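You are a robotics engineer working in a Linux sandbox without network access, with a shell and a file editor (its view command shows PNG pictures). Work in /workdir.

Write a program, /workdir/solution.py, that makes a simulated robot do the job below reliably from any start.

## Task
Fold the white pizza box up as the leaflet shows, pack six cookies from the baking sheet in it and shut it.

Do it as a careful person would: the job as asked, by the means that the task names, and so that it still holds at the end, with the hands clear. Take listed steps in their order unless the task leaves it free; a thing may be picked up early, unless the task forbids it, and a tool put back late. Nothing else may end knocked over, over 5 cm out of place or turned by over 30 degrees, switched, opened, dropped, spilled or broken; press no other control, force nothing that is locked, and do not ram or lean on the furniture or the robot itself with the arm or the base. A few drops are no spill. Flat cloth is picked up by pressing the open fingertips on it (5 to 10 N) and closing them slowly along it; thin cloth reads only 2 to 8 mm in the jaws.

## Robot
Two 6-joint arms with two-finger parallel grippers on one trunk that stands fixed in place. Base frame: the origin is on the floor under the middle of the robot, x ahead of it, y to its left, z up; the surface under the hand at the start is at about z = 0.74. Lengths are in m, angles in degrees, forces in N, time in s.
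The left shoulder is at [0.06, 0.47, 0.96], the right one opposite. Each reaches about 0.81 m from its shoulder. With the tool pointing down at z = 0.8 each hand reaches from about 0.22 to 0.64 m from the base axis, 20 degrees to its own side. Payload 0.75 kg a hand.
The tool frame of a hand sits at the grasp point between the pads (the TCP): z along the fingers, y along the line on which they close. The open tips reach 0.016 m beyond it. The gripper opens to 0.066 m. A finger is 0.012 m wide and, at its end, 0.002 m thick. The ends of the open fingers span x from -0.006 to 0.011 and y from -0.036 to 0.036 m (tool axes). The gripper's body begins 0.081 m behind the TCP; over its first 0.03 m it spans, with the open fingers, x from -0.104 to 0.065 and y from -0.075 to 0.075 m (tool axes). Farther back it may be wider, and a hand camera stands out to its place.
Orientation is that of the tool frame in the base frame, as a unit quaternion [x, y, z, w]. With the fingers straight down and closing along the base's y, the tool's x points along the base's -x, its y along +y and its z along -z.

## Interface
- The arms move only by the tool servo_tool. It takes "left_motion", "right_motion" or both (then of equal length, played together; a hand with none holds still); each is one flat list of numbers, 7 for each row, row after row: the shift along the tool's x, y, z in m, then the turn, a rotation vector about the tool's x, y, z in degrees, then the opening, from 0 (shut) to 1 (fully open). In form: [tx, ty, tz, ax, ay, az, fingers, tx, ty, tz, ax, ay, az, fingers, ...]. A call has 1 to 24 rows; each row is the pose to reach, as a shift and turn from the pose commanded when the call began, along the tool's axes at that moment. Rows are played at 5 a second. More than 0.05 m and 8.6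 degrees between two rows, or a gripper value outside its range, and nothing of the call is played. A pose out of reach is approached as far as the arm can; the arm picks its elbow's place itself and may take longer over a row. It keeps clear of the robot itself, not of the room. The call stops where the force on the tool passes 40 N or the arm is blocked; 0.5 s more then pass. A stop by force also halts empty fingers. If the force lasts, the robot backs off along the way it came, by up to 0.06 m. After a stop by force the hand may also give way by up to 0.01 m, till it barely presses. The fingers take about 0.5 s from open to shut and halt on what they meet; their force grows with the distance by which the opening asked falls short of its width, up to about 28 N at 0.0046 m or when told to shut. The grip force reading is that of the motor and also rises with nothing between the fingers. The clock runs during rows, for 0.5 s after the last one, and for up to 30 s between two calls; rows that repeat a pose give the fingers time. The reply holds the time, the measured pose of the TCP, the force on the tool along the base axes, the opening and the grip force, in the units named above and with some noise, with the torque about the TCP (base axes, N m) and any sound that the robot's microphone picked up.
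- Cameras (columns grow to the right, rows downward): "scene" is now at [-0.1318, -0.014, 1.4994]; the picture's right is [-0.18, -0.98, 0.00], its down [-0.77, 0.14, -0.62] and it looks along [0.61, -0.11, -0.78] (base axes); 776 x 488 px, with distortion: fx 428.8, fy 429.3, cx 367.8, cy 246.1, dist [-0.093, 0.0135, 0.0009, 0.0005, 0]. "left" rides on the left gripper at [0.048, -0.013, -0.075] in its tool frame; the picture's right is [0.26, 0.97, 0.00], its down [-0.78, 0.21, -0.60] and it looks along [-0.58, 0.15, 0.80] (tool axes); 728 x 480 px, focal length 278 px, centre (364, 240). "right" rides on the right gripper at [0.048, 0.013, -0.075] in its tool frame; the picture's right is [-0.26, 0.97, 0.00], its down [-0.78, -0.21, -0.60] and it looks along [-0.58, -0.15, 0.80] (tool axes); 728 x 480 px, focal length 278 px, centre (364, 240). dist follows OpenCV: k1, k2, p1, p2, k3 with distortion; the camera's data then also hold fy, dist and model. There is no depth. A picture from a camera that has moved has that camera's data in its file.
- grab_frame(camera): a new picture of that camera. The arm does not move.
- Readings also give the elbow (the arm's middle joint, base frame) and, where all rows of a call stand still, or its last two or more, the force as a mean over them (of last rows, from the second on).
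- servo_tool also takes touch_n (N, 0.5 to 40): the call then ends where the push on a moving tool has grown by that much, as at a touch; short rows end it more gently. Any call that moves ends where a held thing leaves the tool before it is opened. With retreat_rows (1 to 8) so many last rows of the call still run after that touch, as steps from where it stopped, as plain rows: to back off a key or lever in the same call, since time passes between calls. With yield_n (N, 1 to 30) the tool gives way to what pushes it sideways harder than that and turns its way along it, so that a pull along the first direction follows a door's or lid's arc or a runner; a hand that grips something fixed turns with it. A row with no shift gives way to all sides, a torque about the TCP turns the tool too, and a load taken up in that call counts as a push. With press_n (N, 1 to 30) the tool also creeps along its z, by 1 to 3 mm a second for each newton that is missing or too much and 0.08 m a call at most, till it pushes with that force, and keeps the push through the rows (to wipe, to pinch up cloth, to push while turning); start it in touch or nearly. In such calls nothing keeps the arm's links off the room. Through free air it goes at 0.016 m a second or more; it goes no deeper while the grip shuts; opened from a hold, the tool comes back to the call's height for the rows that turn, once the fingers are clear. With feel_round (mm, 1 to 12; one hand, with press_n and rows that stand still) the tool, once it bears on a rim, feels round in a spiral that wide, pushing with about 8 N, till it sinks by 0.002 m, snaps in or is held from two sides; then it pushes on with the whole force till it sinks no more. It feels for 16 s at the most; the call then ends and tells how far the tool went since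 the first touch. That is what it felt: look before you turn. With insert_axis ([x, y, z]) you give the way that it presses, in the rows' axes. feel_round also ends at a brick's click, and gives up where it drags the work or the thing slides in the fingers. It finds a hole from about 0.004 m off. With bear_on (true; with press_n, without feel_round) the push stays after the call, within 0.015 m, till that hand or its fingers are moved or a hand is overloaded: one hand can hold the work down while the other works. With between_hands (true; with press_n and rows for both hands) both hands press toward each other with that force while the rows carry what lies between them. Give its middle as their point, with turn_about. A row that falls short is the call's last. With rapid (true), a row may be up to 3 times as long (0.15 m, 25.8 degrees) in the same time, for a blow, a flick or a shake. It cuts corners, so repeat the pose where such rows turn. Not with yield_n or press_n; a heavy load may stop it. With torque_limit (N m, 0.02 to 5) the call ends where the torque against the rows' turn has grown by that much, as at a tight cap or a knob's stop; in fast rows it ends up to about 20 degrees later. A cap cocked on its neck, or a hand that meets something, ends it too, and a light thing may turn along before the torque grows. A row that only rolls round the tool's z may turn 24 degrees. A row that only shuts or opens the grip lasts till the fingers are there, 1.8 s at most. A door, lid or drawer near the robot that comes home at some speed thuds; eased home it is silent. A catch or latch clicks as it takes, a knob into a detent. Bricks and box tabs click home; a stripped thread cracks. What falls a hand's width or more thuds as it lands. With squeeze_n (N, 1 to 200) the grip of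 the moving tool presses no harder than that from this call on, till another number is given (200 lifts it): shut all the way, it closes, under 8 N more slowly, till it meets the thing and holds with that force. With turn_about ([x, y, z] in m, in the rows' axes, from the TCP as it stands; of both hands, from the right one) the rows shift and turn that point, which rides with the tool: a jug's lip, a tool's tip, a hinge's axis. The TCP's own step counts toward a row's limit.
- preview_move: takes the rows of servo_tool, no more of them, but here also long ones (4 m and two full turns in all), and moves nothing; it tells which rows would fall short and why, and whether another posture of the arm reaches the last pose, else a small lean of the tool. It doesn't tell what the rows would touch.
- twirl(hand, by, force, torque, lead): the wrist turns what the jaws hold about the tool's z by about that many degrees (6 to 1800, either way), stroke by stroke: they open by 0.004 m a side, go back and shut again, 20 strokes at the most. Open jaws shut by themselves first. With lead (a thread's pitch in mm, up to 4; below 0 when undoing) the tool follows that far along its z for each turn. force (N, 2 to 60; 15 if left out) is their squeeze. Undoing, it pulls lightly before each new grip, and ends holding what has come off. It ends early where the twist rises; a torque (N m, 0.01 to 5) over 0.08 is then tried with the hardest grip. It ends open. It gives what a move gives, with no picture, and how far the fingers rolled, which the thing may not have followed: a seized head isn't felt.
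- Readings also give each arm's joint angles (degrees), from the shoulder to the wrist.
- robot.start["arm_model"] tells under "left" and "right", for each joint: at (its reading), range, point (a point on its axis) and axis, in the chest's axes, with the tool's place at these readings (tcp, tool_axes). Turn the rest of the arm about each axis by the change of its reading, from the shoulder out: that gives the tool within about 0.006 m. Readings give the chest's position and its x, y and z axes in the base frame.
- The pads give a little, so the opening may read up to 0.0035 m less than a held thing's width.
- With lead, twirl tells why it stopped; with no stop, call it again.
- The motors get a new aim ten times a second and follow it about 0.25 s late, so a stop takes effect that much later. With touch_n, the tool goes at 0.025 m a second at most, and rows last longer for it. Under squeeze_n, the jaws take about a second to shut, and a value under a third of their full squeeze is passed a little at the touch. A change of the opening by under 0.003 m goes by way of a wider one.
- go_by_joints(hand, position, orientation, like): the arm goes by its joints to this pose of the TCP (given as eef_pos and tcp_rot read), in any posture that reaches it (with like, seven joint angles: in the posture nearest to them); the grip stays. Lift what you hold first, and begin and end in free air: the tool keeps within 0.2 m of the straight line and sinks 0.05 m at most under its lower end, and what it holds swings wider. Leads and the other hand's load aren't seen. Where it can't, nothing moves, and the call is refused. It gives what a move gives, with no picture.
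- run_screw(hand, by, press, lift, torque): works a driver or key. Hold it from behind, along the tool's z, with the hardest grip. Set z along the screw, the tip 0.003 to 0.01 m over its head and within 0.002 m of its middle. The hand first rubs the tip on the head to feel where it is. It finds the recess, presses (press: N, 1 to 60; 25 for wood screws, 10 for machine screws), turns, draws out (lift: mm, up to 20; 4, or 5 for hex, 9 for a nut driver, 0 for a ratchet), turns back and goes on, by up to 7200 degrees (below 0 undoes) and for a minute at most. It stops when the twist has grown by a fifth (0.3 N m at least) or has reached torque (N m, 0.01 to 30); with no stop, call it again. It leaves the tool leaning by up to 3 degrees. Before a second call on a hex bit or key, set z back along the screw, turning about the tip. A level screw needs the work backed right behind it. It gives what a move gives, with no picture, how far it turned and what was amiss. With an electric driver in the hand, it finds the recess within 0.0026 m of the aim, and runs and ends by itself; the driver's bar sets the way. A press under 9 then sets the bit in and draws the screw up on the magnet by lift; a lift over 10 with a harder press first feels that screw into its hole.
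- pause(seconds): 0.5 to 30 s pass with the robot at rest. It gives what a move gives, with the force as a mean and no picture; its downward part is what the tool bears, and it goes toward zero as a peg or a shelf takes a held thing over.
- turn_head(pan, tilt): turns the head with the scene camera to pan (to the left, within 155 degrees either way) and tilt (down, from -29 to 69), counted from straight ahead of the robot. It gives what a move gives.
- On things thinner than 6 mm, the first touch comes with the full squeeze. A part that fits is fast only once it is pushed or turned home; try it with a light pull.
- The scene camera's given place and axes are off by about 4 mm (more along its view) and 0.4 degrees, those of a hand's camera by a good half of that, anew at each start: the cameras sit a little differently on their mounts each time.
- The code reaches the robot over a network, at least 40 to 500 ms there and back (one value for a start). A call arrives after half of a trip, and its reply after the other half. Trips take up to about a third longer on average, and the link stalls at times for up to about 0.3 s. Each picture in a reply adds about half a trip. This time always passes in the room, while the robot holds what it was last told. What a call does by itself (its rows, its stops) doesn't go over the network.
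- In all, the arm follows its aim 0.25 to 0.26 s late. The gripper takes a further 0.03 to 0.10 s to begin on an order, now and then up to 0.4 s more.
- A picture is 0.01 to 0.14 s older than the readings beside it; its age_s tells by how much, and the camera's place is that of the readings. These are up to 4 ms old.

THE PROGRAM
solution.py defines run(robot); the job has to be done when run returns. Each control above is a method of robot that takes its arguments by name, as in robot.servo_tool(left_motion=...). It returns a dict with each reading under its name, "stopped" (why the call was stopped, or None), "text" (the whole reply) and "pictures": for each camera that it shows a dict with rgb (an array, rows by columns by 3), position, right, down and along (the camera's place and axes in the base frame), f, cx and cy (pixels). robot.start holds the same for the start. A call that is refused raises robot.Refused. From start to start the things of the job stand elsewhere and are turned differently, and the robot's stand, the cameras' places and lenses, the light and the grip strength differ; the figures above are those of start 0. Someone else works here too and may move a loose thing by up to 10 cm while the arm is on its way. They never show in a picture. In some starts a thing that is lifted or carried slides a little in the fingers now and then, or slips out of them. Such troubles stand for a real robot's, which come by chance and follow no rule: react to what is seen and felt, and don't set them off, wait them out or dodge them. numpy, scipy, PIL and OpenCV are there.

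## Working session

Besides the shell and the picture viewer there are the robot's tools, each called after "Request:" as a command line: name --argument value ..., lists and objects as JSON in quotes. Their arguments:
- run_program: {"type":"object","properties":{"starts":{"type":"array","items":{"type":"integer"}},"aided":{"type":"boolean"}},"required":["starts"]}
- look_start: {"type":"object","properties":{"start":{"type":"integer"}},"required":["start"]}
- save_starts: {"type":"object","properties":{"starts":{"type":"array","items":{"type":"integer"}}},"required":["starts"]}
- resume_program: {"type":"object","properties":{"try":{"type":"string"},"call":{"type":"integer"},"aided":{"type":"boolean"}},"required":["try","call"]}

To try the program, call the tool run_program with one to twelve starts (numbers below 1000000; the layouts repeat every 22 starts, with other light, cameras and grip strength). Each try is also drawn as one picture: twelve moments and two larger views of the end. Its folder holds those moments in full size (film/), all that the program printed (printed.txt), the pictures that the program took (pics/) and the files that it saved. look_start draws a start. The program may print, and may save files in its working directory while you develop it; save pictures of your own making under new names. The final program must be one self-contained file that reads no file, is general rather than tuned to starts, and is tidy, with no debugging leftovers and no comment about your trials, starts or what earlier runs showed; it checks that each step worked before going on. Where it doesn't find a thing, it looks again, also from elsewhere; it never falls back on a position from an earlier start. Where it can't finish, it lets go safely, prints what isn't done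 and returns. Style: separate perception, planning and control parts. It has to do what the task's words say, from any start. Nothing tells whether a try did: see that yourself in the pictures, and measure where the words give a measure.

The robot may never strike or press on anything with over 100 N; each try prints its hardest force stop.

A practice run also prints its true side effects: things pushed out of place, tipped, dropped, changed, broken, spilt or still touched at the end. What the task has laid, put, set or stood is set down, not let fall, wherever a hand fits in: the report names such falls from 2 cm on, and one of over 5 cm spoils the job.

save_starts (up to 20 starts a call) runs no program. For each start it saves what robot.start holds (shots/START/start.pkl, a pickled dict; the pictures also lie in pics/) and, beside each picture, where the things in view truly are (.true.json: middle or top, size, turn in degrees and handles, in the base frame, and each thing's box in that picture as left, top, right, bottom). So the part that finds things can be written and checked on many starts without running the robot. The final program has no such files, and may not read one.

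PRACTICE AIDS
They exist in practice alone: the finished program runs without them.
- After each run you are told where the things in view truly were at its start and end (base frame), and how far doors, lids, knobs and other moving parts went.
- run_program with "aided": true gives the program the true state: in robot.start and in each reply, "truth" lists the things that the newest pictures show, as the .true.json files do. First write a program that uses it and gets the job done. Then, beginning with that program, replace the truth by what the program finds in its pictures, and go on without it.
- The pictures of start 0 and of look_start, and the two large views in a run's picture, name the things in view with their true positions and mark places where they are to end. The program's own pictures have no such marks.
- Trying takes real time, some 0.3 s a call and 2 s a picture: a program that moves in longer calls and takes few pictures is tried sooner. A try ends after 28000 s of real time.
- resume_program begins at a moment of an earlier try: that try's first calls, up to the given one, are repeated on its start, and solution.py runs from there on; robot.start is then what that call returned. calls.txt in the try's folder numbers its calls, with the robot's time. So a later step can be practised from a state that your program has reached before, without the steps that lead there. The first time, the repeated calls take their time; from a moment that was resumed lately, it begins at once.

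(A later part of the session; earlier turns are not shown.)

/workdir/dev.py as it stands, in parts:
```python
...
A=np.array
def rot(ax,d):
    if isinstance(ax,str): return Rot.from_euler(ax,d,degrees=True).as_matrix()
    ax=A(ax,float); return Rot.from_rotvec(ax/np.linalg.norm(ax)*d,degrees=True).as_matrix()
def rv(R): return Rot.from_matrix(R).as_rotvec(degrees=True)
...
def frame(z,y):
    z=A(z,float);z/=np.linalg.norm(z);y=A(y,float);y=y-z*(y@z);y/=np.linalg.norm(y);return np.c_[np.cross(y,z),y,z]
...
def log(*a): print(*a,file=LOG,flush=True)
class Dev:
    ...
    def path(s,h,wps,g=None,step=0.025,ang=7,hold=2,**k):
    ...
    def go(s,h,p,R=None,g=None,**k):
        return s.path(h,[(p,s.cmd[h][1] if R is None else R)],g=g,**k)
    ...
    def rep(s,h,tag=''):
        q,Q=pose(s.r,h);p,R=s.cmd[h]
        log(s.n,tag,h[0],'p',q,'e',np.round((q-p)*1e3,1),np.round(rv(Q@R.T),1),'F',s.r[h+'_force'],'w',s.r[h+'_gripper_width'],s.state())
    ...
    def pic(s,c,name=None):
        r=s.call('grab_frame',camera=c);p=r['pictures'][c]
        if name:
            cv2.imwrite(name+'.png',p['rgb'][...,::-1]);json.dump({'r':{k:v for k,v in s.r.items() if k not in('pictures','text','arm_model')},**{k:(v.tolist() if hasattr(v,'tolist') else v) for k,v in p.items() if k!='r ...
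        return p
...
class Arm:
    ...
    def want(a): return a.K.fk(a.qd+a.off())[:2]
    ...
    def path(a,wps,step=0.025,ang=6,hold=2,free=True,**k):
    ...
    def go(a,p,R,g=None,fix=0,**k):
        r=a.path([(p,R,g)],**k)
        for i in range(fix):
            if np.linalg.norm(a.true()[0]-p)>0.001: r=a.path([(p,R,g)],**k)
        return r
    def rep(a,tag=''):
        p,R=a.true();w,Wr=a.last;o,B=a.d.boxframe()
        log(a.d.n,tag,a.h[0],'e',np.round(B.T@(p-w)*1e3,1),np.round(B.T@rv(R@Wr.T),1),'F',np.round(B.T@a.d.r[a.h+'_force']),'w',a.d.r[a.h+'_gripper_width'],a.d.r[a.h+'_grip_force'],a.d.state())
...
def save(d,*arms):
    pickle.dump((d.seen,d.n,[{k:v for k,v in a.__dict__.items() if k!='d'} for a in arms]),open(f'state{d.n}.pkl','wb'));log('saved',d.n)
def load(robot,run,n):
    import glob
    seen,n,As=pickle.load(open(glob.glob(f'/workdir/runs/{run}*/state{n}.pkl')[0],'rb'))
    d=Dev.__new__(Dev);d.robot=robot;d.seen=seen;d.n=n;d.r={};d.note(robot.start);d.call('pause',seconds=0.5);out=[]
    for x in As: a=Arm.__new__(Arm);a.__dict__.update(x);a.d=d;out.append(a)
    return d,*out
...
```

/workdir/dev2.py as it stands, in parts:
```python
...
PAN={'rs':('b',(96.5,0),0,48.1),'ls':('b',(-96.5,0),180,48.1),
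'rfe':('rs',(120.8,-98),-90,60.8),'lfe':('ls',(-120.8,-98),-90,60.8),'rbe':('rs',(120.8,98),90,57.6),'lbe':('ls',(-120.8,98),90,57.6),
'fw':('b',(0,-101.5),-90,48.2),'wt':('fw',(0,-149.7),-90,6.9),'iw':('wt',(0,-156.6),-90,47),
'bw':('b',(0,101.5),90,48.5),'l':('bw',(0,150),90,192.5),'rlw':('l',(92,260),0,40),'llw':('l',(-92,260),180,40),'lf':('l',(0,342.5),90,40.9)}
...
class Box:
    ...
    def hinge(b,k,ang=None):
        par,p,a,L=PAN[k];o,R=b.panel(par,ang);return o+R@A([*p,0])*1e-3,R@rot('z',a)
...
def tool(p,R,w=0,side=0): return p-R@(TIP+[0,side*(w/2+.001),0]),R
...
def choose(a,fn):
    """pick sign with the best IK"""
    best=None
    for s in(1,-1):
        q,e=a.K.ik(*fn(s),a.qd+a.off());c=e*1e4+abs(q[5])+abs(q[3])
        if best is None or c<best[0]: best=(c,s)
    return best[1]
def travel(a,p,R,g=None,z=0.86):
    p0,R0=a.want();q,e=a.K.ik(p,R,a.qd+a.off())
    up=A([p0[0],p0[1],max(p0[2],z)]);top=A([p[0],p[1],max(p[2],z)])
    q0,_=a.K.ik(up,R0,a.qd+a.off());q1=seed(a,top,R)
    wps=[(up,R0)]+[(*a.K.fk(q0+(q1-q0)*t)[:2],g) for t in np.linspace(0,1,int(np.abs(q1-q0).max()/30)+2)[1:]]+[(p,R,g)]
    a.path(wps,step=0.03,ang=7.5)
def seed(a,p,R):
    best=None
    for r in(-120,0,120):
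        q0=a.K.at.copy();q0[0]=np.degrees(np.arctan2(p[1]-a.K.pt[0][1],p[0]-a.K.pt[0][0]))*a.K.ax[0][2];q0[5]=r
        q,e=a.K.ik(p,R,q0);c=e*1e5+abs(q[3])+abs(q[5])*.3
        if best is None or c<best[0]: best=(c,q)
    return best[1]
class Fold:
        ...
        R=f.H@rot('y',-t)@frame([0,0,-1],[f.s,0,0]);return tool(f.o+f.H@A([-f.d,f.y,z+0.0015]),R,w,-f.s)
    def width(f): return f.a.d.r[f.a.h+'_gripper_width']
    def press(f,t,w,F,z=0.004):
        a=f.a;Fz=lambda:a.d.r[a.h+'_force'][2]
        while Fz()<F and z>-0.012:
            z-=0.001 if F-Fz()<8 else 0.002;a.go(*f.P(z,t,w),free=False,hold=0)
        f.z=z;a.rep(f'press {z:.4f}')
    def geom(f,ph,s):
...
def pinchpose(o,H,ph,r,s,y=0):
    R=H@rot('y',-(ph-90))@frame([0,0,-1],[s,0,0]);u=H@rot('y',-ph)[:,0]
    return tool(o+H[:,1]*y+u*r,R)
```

View /workdir/v/a.png

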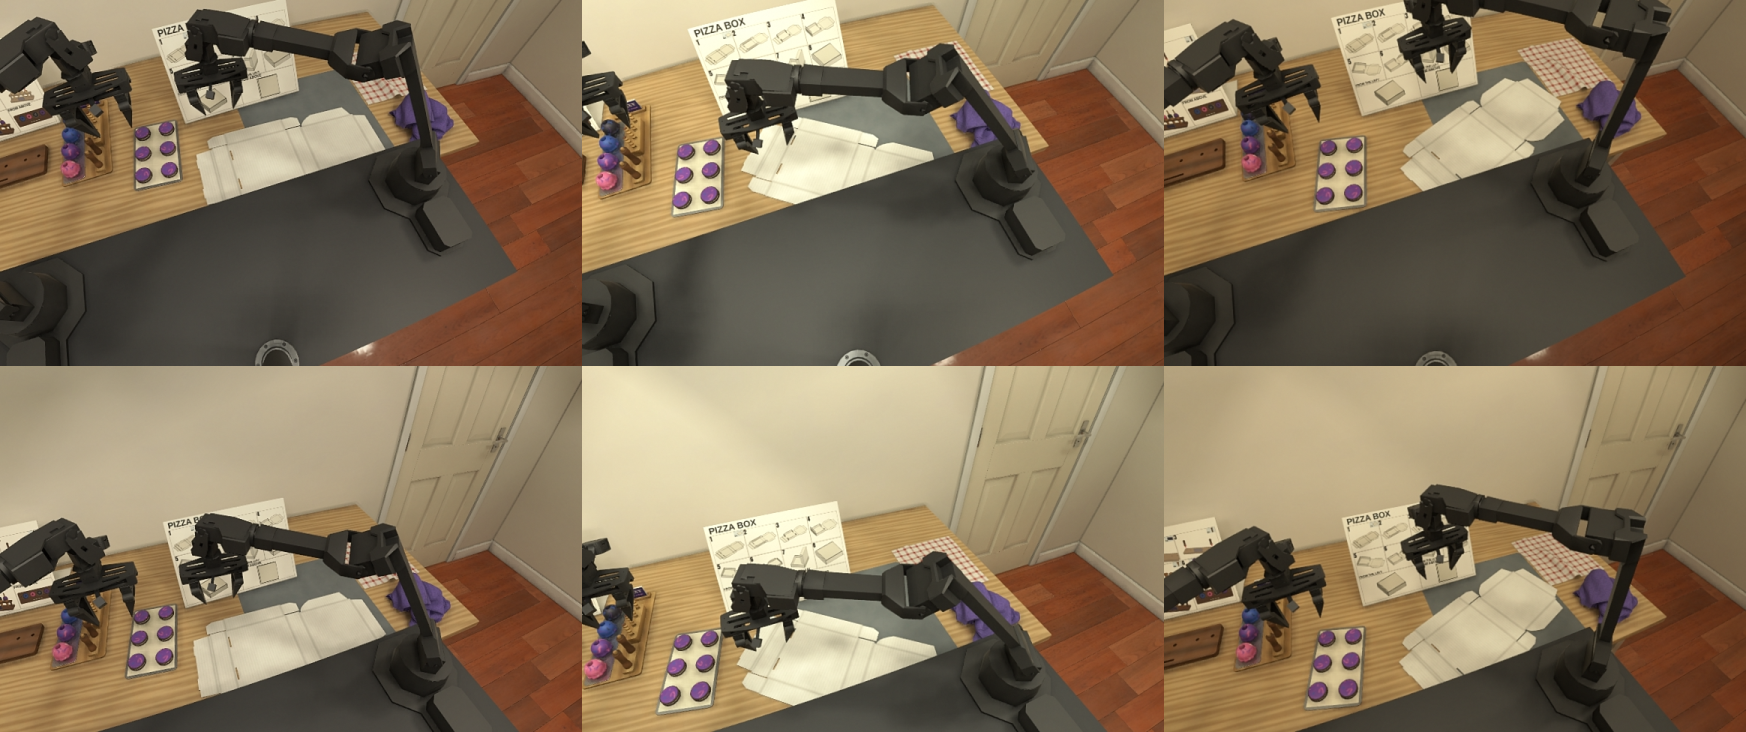

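```bash
cd /workdir
python3 - <<'E'
import cv2,numpy as np,sys
sys.path.insert(0,'/workdir');import vis
ims=[]
for s in range(22):
    c=vis.Cam.load(f'/workdir/shots/{s}/pics/000_scene')
    Y,X=np.meshgrid(np.arange(0.45,-0.85,-1/340),np.arange(0.8,0.15,-1/340))
    uv=c.px((np.stack([X,Y,0*X+.74],-1)-c.p)@c.R).astype(np.float32)
    im=cv2.remap(c.rgb[...,::-1].copy(),uv[...,0],uv[...,1],cv2.INTER_LINEAR)
    for y in (0,-0.3,-0.6): cv2.line(im,(int((0.45-y)*340),0),(int((0.45-y)*340),300),(0,255,0),1)
    for x in (0.37,0.55): cv2.line(im,(0,int((0.8-x)*340)),(500,int((0.8-x)*340)),(0,255,0),1)
    cv2.putText(im,str(s),(4,16),0,0.6,(0,255,255),2);ims.append(im)
ims+=[ims[0]*0]*2
cv2.imwrite('/workdir/v/a.png',np.vstack([np.hstack(ims[i:i+4]) for i in range(0,24,4)]))
E
```

```text
(no output)
```

View /workdir/v/a.png

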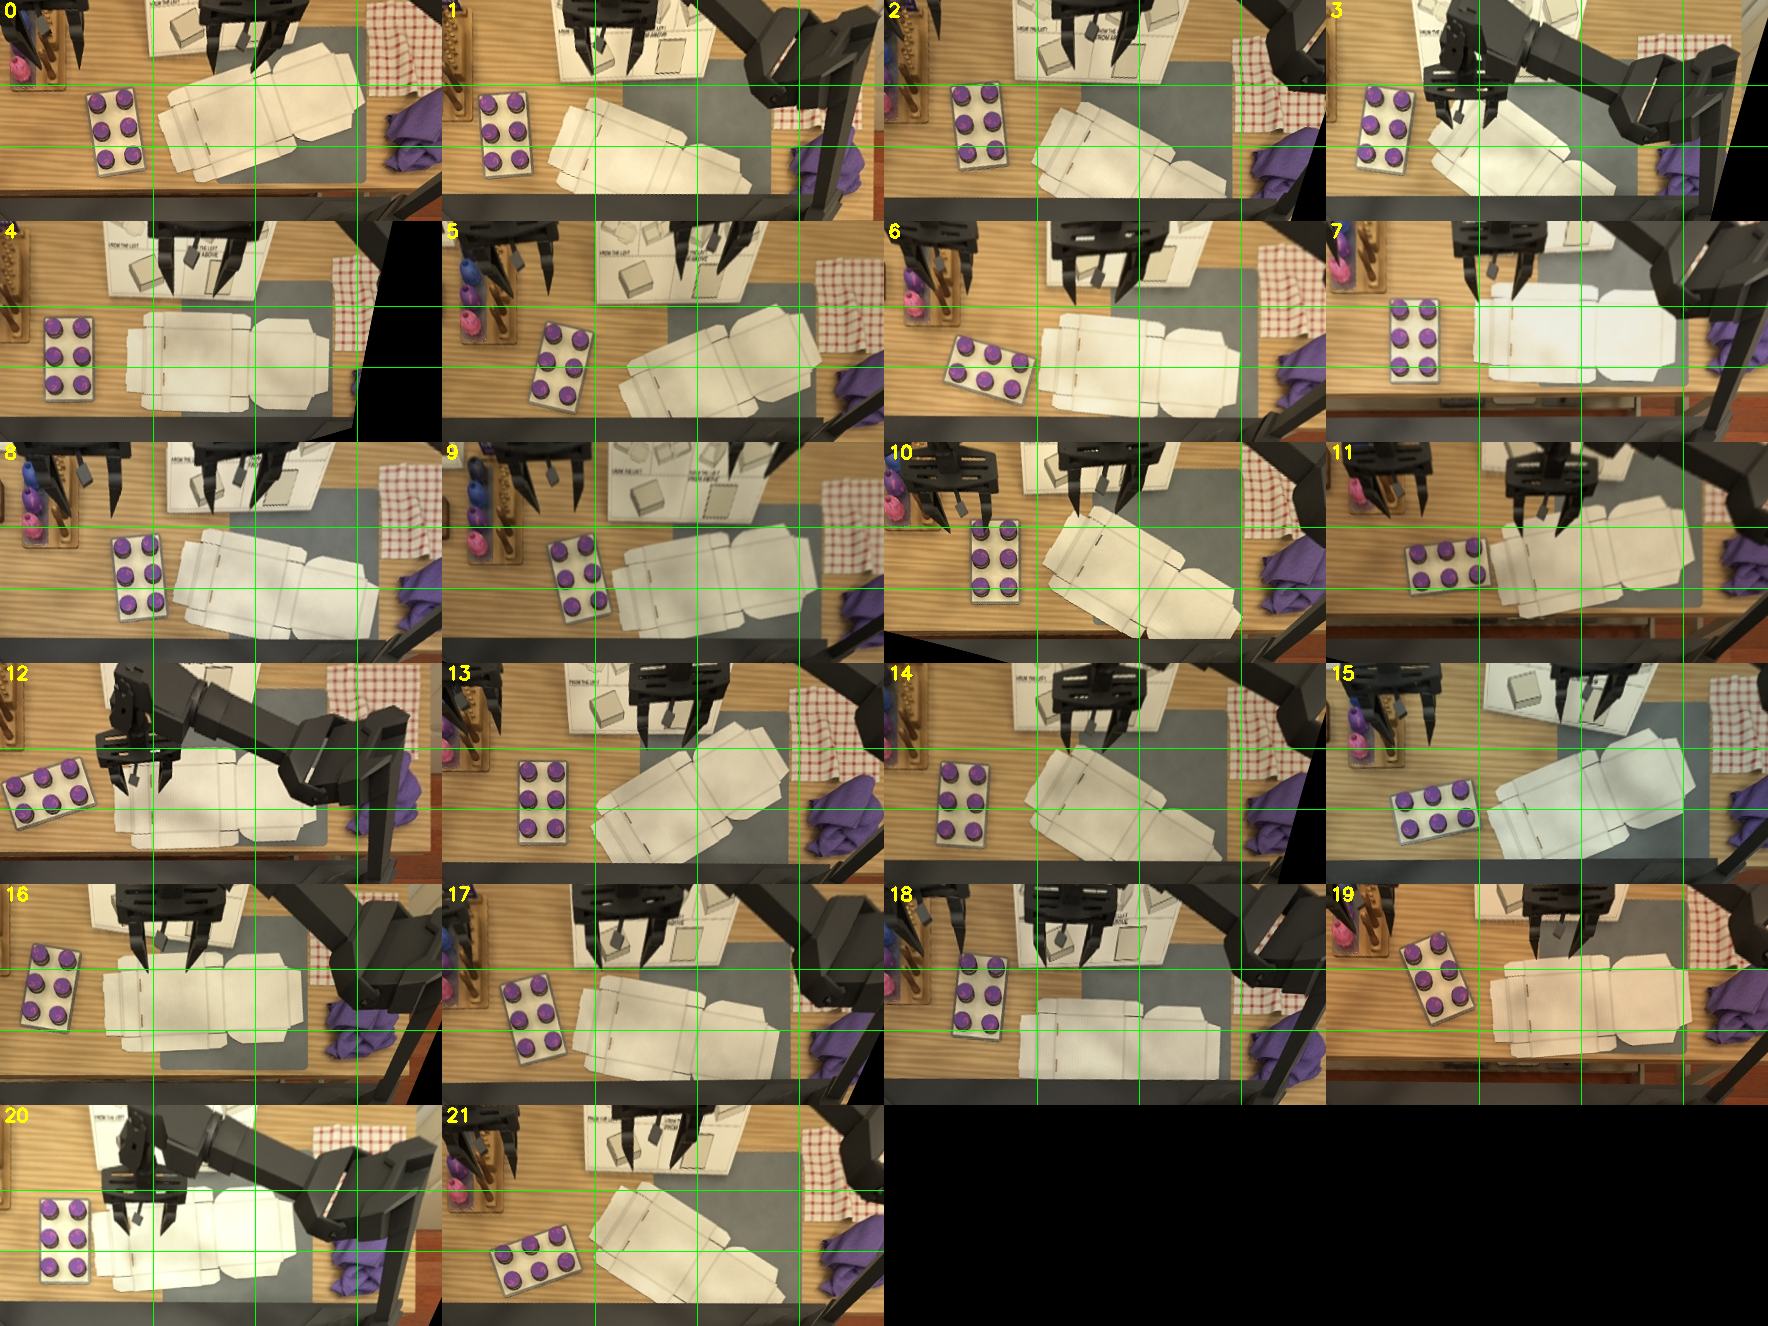

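```bash
cd /workdir
cat > dev3.py <<'E'
from dev2 import *
rad=np.radians
def peak_for(rest): return rest/0.6+14
class Flap:
    CAP=42
    def __init__(f,a,b,k,y=0,s=None,L=None,back=0):
        f.a=a;f.b=b;f.k=k;f.L=(L or PAN[k][3])*1e-3;f.y=y;f.d=0.016;f.sync();f.s=s;f.z=None
        if s is None:
            def fn(s): f.s=s;return f.P(0.03,0,.066)
            f.s=choose(a,fn)
    def sync(f): f.a.d.pic(f.a.h,f'p{f.a.d.n:03d}');f.o,f.H=f.b.sync().hinge(f.k);f.ph=f.b.ang[f.k]
    def P(f,z,t,w,dx=0):
        R=f.H@rot('y',-t)@frame([0,0,-1],[f.s,0,0]);return tool(f.o+f.H@A([-f.d-dx,f.y,z+0.0015]),R,w,-f.s)
    def pt(f,ph,r): c,n=np.cos(rad(ph)),np.sin(rad(ph));return f.d+r*c+.0015*n,-.0015+r*n-.0015*c
    def gap(f,ph,t):
        X,Z=f.pt(ph,np.linspace(0,f.L,193));ct,st=np.cos(rad(t)),np.sin(rad(t))
        s=-X*st+Z*ct;u=X*ct+Z*st-np.maximum(0,s-.012)*.12
        return (u[s>=0].max() if (s>=0).any() else u[-1])-.002
    def roll(f,ph,s):
        X,Z=f.pt(ph,f.L);t=np.degrees(np.arctan2(Z,X)-np.arcsin(min(1,s/np.hypot(X,Z))))
        if ph>90+t: X,Z=f.pt(ph,f.L-s);t=np.degrees(np.arctan2(Z,X))
        return t
    def press(f,t,F):
        a=f.a;Fz=lambda:a.d.r[a.h+'_force'][2];z=-0.001 if f.z is None else f.z+0.001
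        a.path([f.P(0.003,t,.066),f.P(z,t,.066)],free=False,hold=0)
        while Fz()<F-2 and z>-0.016:
            z-=np.clip((F-Fz())/3500,0.001,0.003);a.go(*f.P(z,t,.066),free=False,hold=0)
        f.z=z;a.rep(f'press {z:.4f}')
    def stage(f,rest,first=False):
        a=f.a;ph0=f.ph;flat=ph0<4;s0=0 if flat else max(0,f.L*np.sin(rad(ph0))-0.003)
        f.d=0;f.d=min(f.L-0.001,0.0645+max(0,s0-.012)*.12-f.pt(ph0,f.L)[0]-(0 if flat else 0.001));s=min(s0,f.L/2);t0=-2.5 if flat else 0
        if first: travel(a,*f.P(0.015,t0,.066),g=1,z=0.84);f.sync()
        a.go(*f.P(0.006,t0,.066),g=1,fix=1,hold=1)
        f.press(t0,21);z=f.z
        phs=np.arange(ph0,180,1.);ts=np.minimum(f.CAP,[f.roll(p,s) for p in phs]);ts=np.minimum(ts,t0+(phs-ph0)*1.0+(0 if flat else 0.1))
        capped=np.nonzero(ts>=f.CAP)[0]
        top=min(peak_for(rest),178)
        if len(capped) and phs[capped[0]]-f.CAP<55: top=min(top,phs[capped[0]])
        elif len(capped): top=min(top,90+f.CAP+np.degrees(np.arcsin(min(1,(f.d*np.cos(rad(f.CAP))+0.0005)/f.L))))
        ts=ts[phs<=top];phs=phs[phs<=top];stuck=phs-ts<48;n=int(stuck.argmin()) if not stuck.all() else len(phs)
        log('stage',f.k,f'ph0 {ph0:.0f} d {f.d:.4f} top {top:.0f} stuck to {phs[max(n-1,0)]:.0f}')
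        dx=0.003 if n>3 else 0;t,w=t0,.066
        if n>3:
            w=f.gap(ph0,max(t0,0));a.go(*f.P(z,t0,w,dx),g=max(0,f.gap(phs[n-1],ts[n-1])-0.008)/.066,free=False,squeeze_n=8,hold=2);a.rep('sq');dw=np.clip(a.d.r[a.h+'_gripper_width']-w,-.004,.004)
            idx=([1,2,3,5,7] if flat else [2,4])+list(range(10 if flat else 8,n-2,5))+[n-1]
            a.path([f.P(z,ts[i],f.gap(phs[i],ts[i])+dw,dx+0.00003*i) for i in idx if i<n],free=False,hold=0);a.rep('roll');t=ts[n-1];w=f.gap(phs[n-1],t);dx+=0.00003*n
        if n<len(phs):
            wps=[]
            for i in list(range(n+5,len(phs)-3,7))+[len(phs)-1]:
                t=ts[i];w=float(np.clip(f.gap(phs[i],t),0,min(.066,a.d.r[a.h+'_gripper_width'])));wps.append((*f.P(z,t,w,dx),w/.066))
            a.path(wps,free=False,hold=1,squeeze_n=16,ang=7.5);a.rep(f'close w{w:.4f} t{t:.0f}')
        u=np.linspace(0,1,8)[1:];wide=np.minimum(.066,w+(.066-w)*u*1.5+0.003)
        a.path([(*f.P(z*(1-k)+0.0*k,t*(1-k),ww,dx),ww/.066) for k,ww in zip(u,wide)]+[f.P(0.008,0,.066,dx)],hold=1,ang=7.5);f.sync();a.rep('rest')
    def fold(f,rest,tol=3):
        for i in range(6):
            if f.ph>=rest-tol: break
            f.stage(rest,i==0)
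        f.a.go(*f.P(0.07,0,.066),hold=0)
def grip(a,p,R,depth=0.012,g=0.5):
    """pinch an edge whose middle is p"""
    travel(a,*tool(p-R[:,2]*0.012,R),g=g,z=0.84);a.go(*tool(p+R[:,2]*depth,R),fix=1,hold=1);a.go(*tool(p+R[:,2]*depth,R),g=0,squeeze_n=200,hold=3);a.rep('grip')
def ungrip(a,g=0.4,up=0.03):
    p,R=a.want();a.path([(p,R,g),(p,R,g),(p-R[:,2]*up,R,g)],hold=0)
def carry(a,b,k,xy,yaw,y=0):
    b.sync();o,H=b.hinge(k);ph=b.ang[k];s=choose(a,lambda s:pinchpose(o,H,ph,0.05,s,y))
    R=pinchpose(o,H,ph,0.05,s,y)[1];grip(a,o+H[:,1]*y+H@rot('y',-ph)[:,0]*0.048,R,0.015)
    b.sync();p,R=a.want();turn=(yaw-rv(b.B)[2]+180)%360-180;wps=[]
    for u in np.linspace(0,1,12)[1:]:
        Q=rot('z',turn*u);c=b.o+(A([*xy,b.o[2]])-b.o)*u;wps.append((c+Q@(p-b.o),Q@R))
    a.path(wps);a.rep('carried');ungrip(a)
def ear(a,b,k,peak=150,r=0.038):
    a.d.pic('scene');b.sync();o,H=b.hinge(k);up=H[:,1]*np.sign(H[2,1]);ph0=b.ang[k]
    def P(ph,s):
        F=H@rot('y',-ph);return o+up*0.0218+F[:,0]*r,frame(-up,F[:,2]*s)
    best=None
    for s in(1,-1):
        q=seed(a,*tool(*P(75,s)));c=abs(q[5])
        if best is None or c<best[0]: best=(c,s)
    s=best[1];grip(a,*P(ph0,s),depth=0.011)
    for part in np.array_split(np.linspace(ph0,peak,21)[1:],3):
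        a.path([tool(P(ph,s)[0]-up*0.011,P(ph,s)[1]) for ph in part],ang=8.2,hold=1);a.rep(f'ear {part[-1]:.0f}')
    back=0.6*(peak-14)+5
    a.path([tool(P(ph,s)[0]-up*0.011,P(ph,s)[1]) for ph in np.linspace(peak,back,9)[1:]],ang=8.2,hold=0);ungrip(a,0.3);a.d.pic(a.h,f'p{a.d.n:03d}');a.rep('ear done')
E
cat > solution.py <<'E'
import sys; sys.path.insert(0,'/workdir')
from dev3 import *
def run(robot):
    d,a=load(robot,'017',10);b=Box(d);h='right'
    Flap(a,b,'rs').fold(90);save(d,a)
    carry(a,b,'rs',(0.39,-0.24),180);save(d,a)
    Flap(a,b,'ls',y=-0.03).fold(90);save(d,a)
    ear(a,b,'rfe');save(d,a)
E
```

```text
(no output)
```

Request:
resume_program --try "017_start0" --call 10 --aided true

```text
start 0: the program crashed; ended at 124 s after 72 calls; force stops 6, the hardest at 40 N; side effects: cookie box right side is still touched; picture: runs/025_start0/film.png
truly, at the start (base frame, m): white pizza box middle [0.443, -0.223, 0.741], turned -161.0 degrees; cookie middle [0.407, 0.16, 0.753], turned -161.0 degrees; white pizza box inside top [0.443, -0.225, 0.743], turned -161.0 degrees; cookie middle [0.338, 0.068, 0.753], turned 149.0 degrees; cookie middle [0.489, 0.172, 0.753], turned -61.0 degrees; cookie middle [0.501, 0.093, 0.753], turned -11.0 degrees; cookie middle [0.419, 0.081, 0.753], turned -111.0 degrees; cookie middle [0.326, 0.148, 0.753], turned 99.0 degrees; white pizza box right front ear middle [0.288, -0.142, 0.741], turned to -0.0 degrees (shut 90.0, open 0.0); white pizza box front wall middle [0.402, -0.104, 0.741], turned to -0.0 degrees (shut 90.0, open 0.0); white pizza box wall top middle [0.393, -0.078, 0.741], turned to -0.0 degrees (shut 90.0, open 0.0); white pizza box inner wall middle [0.385, -0.053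, 0.741], turned to 0.0 degrees (shut 90.0, open 0.0); white pizza box right side middle [0.329, -0.262, 0.741], turned to 0.0 degrees (shut 90.0, open 0.0); baking sheet middle [0.413, 0.12, 0.742], turned -81.0 degrees; white pizza box left front ear middle [0.516, -0.064, 0.741], turned to -0.0 degrees (shut 90.0, open 0.0); white pizza box left side middle [0.557, -0.184, 0.741], turned to 0.0 degrees (shut 90.0, open 0.0)
truly, at the end (base frame, m): white pizza box middle [0.637, -0.236, 0.742], turned -175.0 degrees; cookie middle [0.407, 0.16, 0.753], turned -161.0 degrees; white pizza box inside top [0.637, -0.237, 0.743], turned -175.0 degrees; cookie middle [0.338, 0.068, 0.753], turned 149.0 degrees; cookie middle [0.489, 0.172, 0.753], turned -61.0 degrees; cookie middle [0.501, 0.093, 0.753], turned -11.0 degrees; cookie middle [0.419, 0.081, 0.753], turned -111.0 degrees; cookie middle [0.326, 0.148, 0.753], turned 99.0 degrees; white pizza box right side middle [0.523, -0.245, 0.758], turned to 41.2 degrees (shut 90.0, open 0.0); white pizza box right front ear middle [0.512, -0.118, 0.758], turned to 0.2 degrees (shut 90.0, open 0.0); white pizza box right back ear middle [0.534, -0.37, 0.758], turned to 0.4 degrees (shut 90.0, open 0.0); white pizza box front wall middle [0.627, -0.11, 0.742], turned to 0.0 degrees (shut 90.0, open 0.0); white pizza box back wall middle [0.648, -0.361, 0.742], turned to -0.0 degrees (shut 90.0, open 0.0); white pizza box wall top middle [0.624, -0.083, 0.742], turned to -0.0 degrees (shut 90.0, open 0.0); white pizza box inner wall middle [0.622, -0.056, 0.742], turned to 0.0 degrees (shut 90.0, open 0.0); white pizza box left side middle [0.758, -0.225, 0.742], turned to 0.3 degrees (shut 90.0, open 0.0)
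truly, parts that move: white pizza box right front ear turns from 90 (shut) to 0 (open) degrees: -0 at the start, -0 to 0.3 on the way, 0.2 at the end; white pizza box front wall turns from 90 (shut) to 0 (open) degrees: -0 at the start, -0 to 0.4 on the way, 0 at the end; white pizza box wall top turns from 90 (shut) to 0 (open) degrees: -0 at the start, -0 to -0 on the way, -0 at the end; white pizza box inner wall turns from 90 (shut) to 0 (open) degrees: 0 at the start, 0 to 0 on the way, 0 at the end; white pizza box right side turns from 90 (shut) to 0 (open) degrees: 0 at the start, 0 to 85.7 on the way, 41.2 at the end; white pizza box left front ear turns from 90 (shut) to 0 (open) degrees: -0 at the start, -0 to -0 on the way, -0 at the end; white pizza box left side turns from 90 (shut) to 0 (open) degrees: 0 at the start, 0 to 0.3 on the way, 0.3 at the end; white pizza box back wall turns from 90 (shut) to 0 (open) degrees: -0 at the start, -0 to 0.1 on the way, -0 at the end
Traceback (most recent call last):
  File "solution.py", line 7, in run
    Flap(a,b,'ls',y=-0.03).fold(90);save(d,a)
    ~~~~~~~~~~~~~~~~~~~~~~~~~~~^^^^
  File "/workdir/dev3.py", line 57, in fold
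    f.stage(rest,i==0)
    ~~~~~~~^^^^^^^^^^^
  File "/workdir/dev3.py", line 33, in stage
    a.go(*f.P(0.006,t0,.066),g=1,fix=1,hold=1)
    ~~~~^^^^^^^^^^^^^^^^^^^^^^^^^^^^^^^^^^^^^^
  File "/workdir/dev.py", line 126, in go
    r=a.path([(p,R,g)],**k)
  File "/workdir/dev.py", line 118, in path
    r=a.d.call('servo_tool',**{a.h+'_motion':rows},**k)
  File "/workdir/dev.py", line 25, in call
    s.n+=1;return s.note(getattr(s.robot,name)(**k))
                         ~~~~~~~~~~~~~~~~~~~~~^^^^^
Refused: row 4 steps farther than a row can; nothing moved
```

```bash
cd /workdir; cat $(ls -d runs/*|tail -1)/log.txt | cut -c1-150
```

```text
17 press -0.0033 r e [0.5 0.3 5.5] [-0.   0.  -0.3] F [ 6.  4. 24.] w 0.0659 0.0 box[0.444, -0.223, 0.741] -161.0 t0
stage rs ph0 0 d 0.0164 top 59 stuck to 59
18 sq r e [ 1.7 -0.5  5.8] [ 0.1  0.  -0.2] F [11.  4. 22.] w 0.0612 6.4 box[0.445, -0.222, 0.741] -161.0 t0 rbe=0.1 ls=0.1
19 roll r e [-1.3 -1.9  5. ] [-0.1  0.8  0.1] F [ 1. -1. 13.] w 0.0471 0.1 box[0.446, -0.221, 0.741] -161.0 t0 rbe=0.1 ls=0.1
21 rest r e [ 2.1  0.5 -0.3] [ 0.3 -0.2  0.3] F [-4. -2. -4.] w 0.0661 0.0 box[0.448, -0.221, 0.741] -162.0 t0 rs=0.1 rbe=0.1 ls=0.1
23 press -0.0023 r e [-1.1  0.9  5. ] [0.1 0.6 0.1] F [ 4.  2. 21.] w 0.0661 0.0 box[0.448, -0.221, 0.741] -162.0 t0 rs=0.1 rbe=0.1 ls=0.1
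stage rs ph0 0 d 0.0164 top 59 stuck to 59
24 sq r e [1.2 0.2 4.8] [ 0.2  0.1 -0. ] F [13.  3. 21.] w 0.0623 7.9 box[0.45, -0.219, 0.741] -162.0 t0 rbe=0.1 ls=0.1
25 roll r e [-1.3 -1.4  3.3] [0.1 0.7 0.3] F [ 3. -2. 10.] w 0.0467 0.0 box[0.451, -0.219, 0.741] -162.0 t0 rbe=0.1 fw=0.1 ls=0.1
27 rest r e [ 1.   1.7 -1.4] [ 0.1 -0.1 -0.1] F [-4. -2. -2.] w 0.0652 0.1 box[0.454, -0.218, 0.741] -162.0 t0 rs=0.2 rbe=0.2 fw=0.1 ls=0.1
30 press -0.0013 r e [-0.5 -0.1  4.2] [-0.1  0.5 -0.3] F [ 2.  3. 20.] w 0.0657 1.7 box[0.454, -0.218, 0.741] -162.0 t0 rs=0.2 rbe=0.2 fw=0.1 ls=0.1
stage rs ph0 0 d 0.0164 top 59 stuck to 59
31 sq r e [ 2.  -0.7  3.7] [ 0.2  0.1 -0.3] F [ 9.  2. 17.] w 0.0612 7.6 box[0.456, -0.217, 0.741] -162.0 t0 rs=0.1 rbe=0.2 fw=0.1 ls=0.1
32 roll r e [ 0.4 -2.   3.1] [ 0.2  0.5 -0.1] F [ 4. -1.  9.] w 0.0472 0.1 box[0.457, -0.216, 0.741] -162.0 t0 rbe=0.2 fw=0.1 ls=0.2
STOP stopped in row 2 (right hand): the force on the tool passed its limit at 40 N (the readings are from after the stop); the commanded pose is now t
34 rest r e [ 0.1 -2.5  5.3] [-0.1  0.7 -0.2] F [ 1. -0.  1.] w 0.0499 0.0 box[0.46, -0.216, 0.741] -162.0 t0 rs=0.2 rfe=0.2 rbe=0.4 fw=0.2 ls=0.2
38 press -0.0027 r e [0.1 0.6 5.3] [ 0.2  0.1 -0.2] F [ 4.  4. 22.] w 0.066 0.2 box[0.465, -0.214, 0.741] -163.0 t0 rs=0.3 rfe=0.3 rbe=0.4 fw=0.2 ls=0
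stage rs ph0 0 d 0.0164 top 59 stuck to 59
39 sq r e [-1.1 -0.4  5. ] [ 0.1  0.1 -0.1] F [ 9.  2. 18.] w 0.0569 5.1 box[0.466, -0.213, 0.741] -163.0 t0 rs=0.2 rfe=0.3 rbe=0.4 fw=0.1 ls=0.2
40 roll r e [-0.7 -1.4  5.2] [-0.3  0.4  0.1] F [ 4.  0. 11.] w 0.0465 0.0 box[0.467, -0.212, 0.741] -163.0 t0 rs=3.4 rfe=0.3 rbe=0.4 fw=0.1 ls=0.2
42 rest r e [ 0.5  0.8 -0.9] [ 0.2 -0.1 -0.1] F [-5. -3. -4.] w 0.0654 0.0 box[0.47, -0.212, 0.741] -163.0 t0 rs=3.4 rfe=0.3 rbe=0.4 fw=0.1 ls=0.2
46 press -0.0028 r e [-0.8  0.   5.5] [0.1 0.  0.1] F [ 6.  3. 21.] w 0.0656 1.0 box[0.472, -0.21, 0.741] -163.0 t0 rs=3.4 rfe=0.3 rbe=0.4 fw=0.1 ls=0
stage rs ph0 3 d 0.0164 top 58 stuck to 58
47 sq r e [-0.5 -0.4  5.5] [ 0.  -0.1  0.1] F [10.  3. 20.] w 0.0603 7.6 box[0.473, -0.209, 0.741] -163.0 t0 rs=3.7 rfe=0.3 rbe=0.4 fw=0.1 bw=0.1 ls=0
48 roll r e [ 1.9 -2.2  5.5] [ 0.2 -0.6  0.3] F [ 7.  2. 13.] w 0.0486 3.8 box[0.478, -0.208, 0.741] -164.0 t0 rs=51.3 rfe=0.3 rbe=0.4 fw=0.2 bw=0.1 l
50 rest r e [ 1.  -0.3 -0.5] [ 0.3 -0.4  0.3] F [-4. -2. -3.] w 0.0651 0.1 box[0.483, -0.208, 0.741] -165.0 t0 rs=24.4 rfe=0.3 rbe=0.4 fw=0.4 ls=0.2
55 press -0.0055 r e [-3.3 -1.4  7.4] [-0.2  1.2 -0.8] F [ 6.  3. 21.] w 0.064 0.0 box[0.484, -0.207, 0.741] -165.0 t0 rs=24.4 rfe=0.3 rbe=0.4 fw=0.4 
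stage rs ph0 24 d 0.0197 top 84 stuck to 84
56 sq r e [-1.  -1.8  7.6] [-0.3  0.8 -0.9] F [12.  4. 22.] w 0.0612 6.4 box[0.486, -0.207, 0.741] -165.0 t0 rs=25.4 rfe=0.3 rbe=0.4 fw=0.4 bw=0.1 ls=
57 roll r e [-0.7 -3.7  9.1] [ 0.1  0.2 -0.3] F [ 8.  1. 18.] w 0.0438 5.8 box[0.486, -0.206, 0.741] -166.0 t0 rs=85.7 rfe=0.3 rbe=0.4 fw=0.4 bw=0.1 l
59 rest r e [ 0.4 -0.3 -0.2] [ 0.1  0.1 -0.4] F [-3. -1. -4.] w 0.0656 0.1 box[0.491, -0.205, 0.741] -166.0 t0 rs=41.1 rfe=0.3 rbe=0.4 fw=0.4 ls=0.3
saved 60
63 grip r e [-0.8  0.1 -0.1] [-0.1 -0.   0. ] F [2. 1. 2.] w 0.0019 28.4 box[0.491, -0.205, 0.742] -167.0 t0 rs=40.1 rfe=0.3 rbe=0.4 fw=0.4 bw=0.1 ls=
64 carried r e [-45.    2.6   1.6] [0.1 0.3 5. ] F [-3. -2. -4.] w 0.0019 28.6 box[0.432, -0.226, 0.742] -175.0 t0 rs=39.8 rfe=0.2 rbe=0.4 fw=0.4 ls=0
saved 65
STOP stopped in row 3 (right hand): the force on the tool passed its limit at 40 N (the readings are from after the stop); the commanded pose is now t
STOP stopped in row 3 (right hand): the force on the tool passed its limit at 40 N (the readings are from after the stop); the commanded pose is now t
STOP stopped in row 3 (right hand): the force on the tool passed its limit at 40 N (the readings are from after the stop); the commanded pose is now t
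STOP stopped in row 3 (right hand): the force on the tool passed its limit at 40 N (the readings are from after the stop); the commanded pose is now t
STOP stopped in row 6 (right hand): the force on the tool passed its limit at 40 N (the readings are from after the stop); the commanded pose is now t
77 press -0.0165 r e [ -0.7 -17.4  22. ] [-1.   1.8  1.4] F [14.  3. 19.] w 0.0651 0.1 box[0.636, -0.233, 0.741] -175.0 t0 rs=53.8 rfe=0.2 rbe=0.4 bw=
stage ls ph0 0 d 0.0164 top 59 stuck to 59
78 sq r e [ -5.  -15.3  21.4] [-1.2  2.7  1.3] F [-8. -5.  6.] w 0.056 3.2 box[0.636, -0.234, 0.741] -175.0 t0 rs=60.0 rfe=0.2 rbe=0.4 ls=0.3
79 roll r e [ -3.2 -10.2  15.7] [-1.2  1.7  0.6] F [-2. -1.  3.] w 0.0476 0.1 box[0.637, -0.236, 0.742] -175.0 t0 rs=41.1 rfe=0.2 rbe=0.4 ls=0.3
81 rest r e [ 2.7 -4.6  7.9] [-0.2  0.5  0.8] F [ 3.  2. -2.] w 0.065 0.0 box[0.637, -0.236, 0.742] -175.0 t0 rs=41.2 rfe=0.2 rbe=0.4 ls=0.3
IK right 0.14092688981820764 [ 21.3948  64.0375  28.5845   0.4143  83.8946 -72.4701]
IK right 0.14873210933631106 [ 20.487   61.9513  28.5845   0.456   83.7668 -73.2822]
IK right 0.15720897558862437 [ 19.6413  61.6282  28.5845   0.4871  83.6348 -74.0307]
IK right 0.16579794441585066 [ 18.852   61.4971  28.5845   0.5096  83.499  -74.7216]
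IK right 0.17442312309849636 [ 18.1141  61.4261  28.5845   0.5253  83.3616 -75.3603]
IK right 0.18305774401064107 [ 17.4233  61.3815  28.5845   0.5354  83.2233 -75.9512]
```

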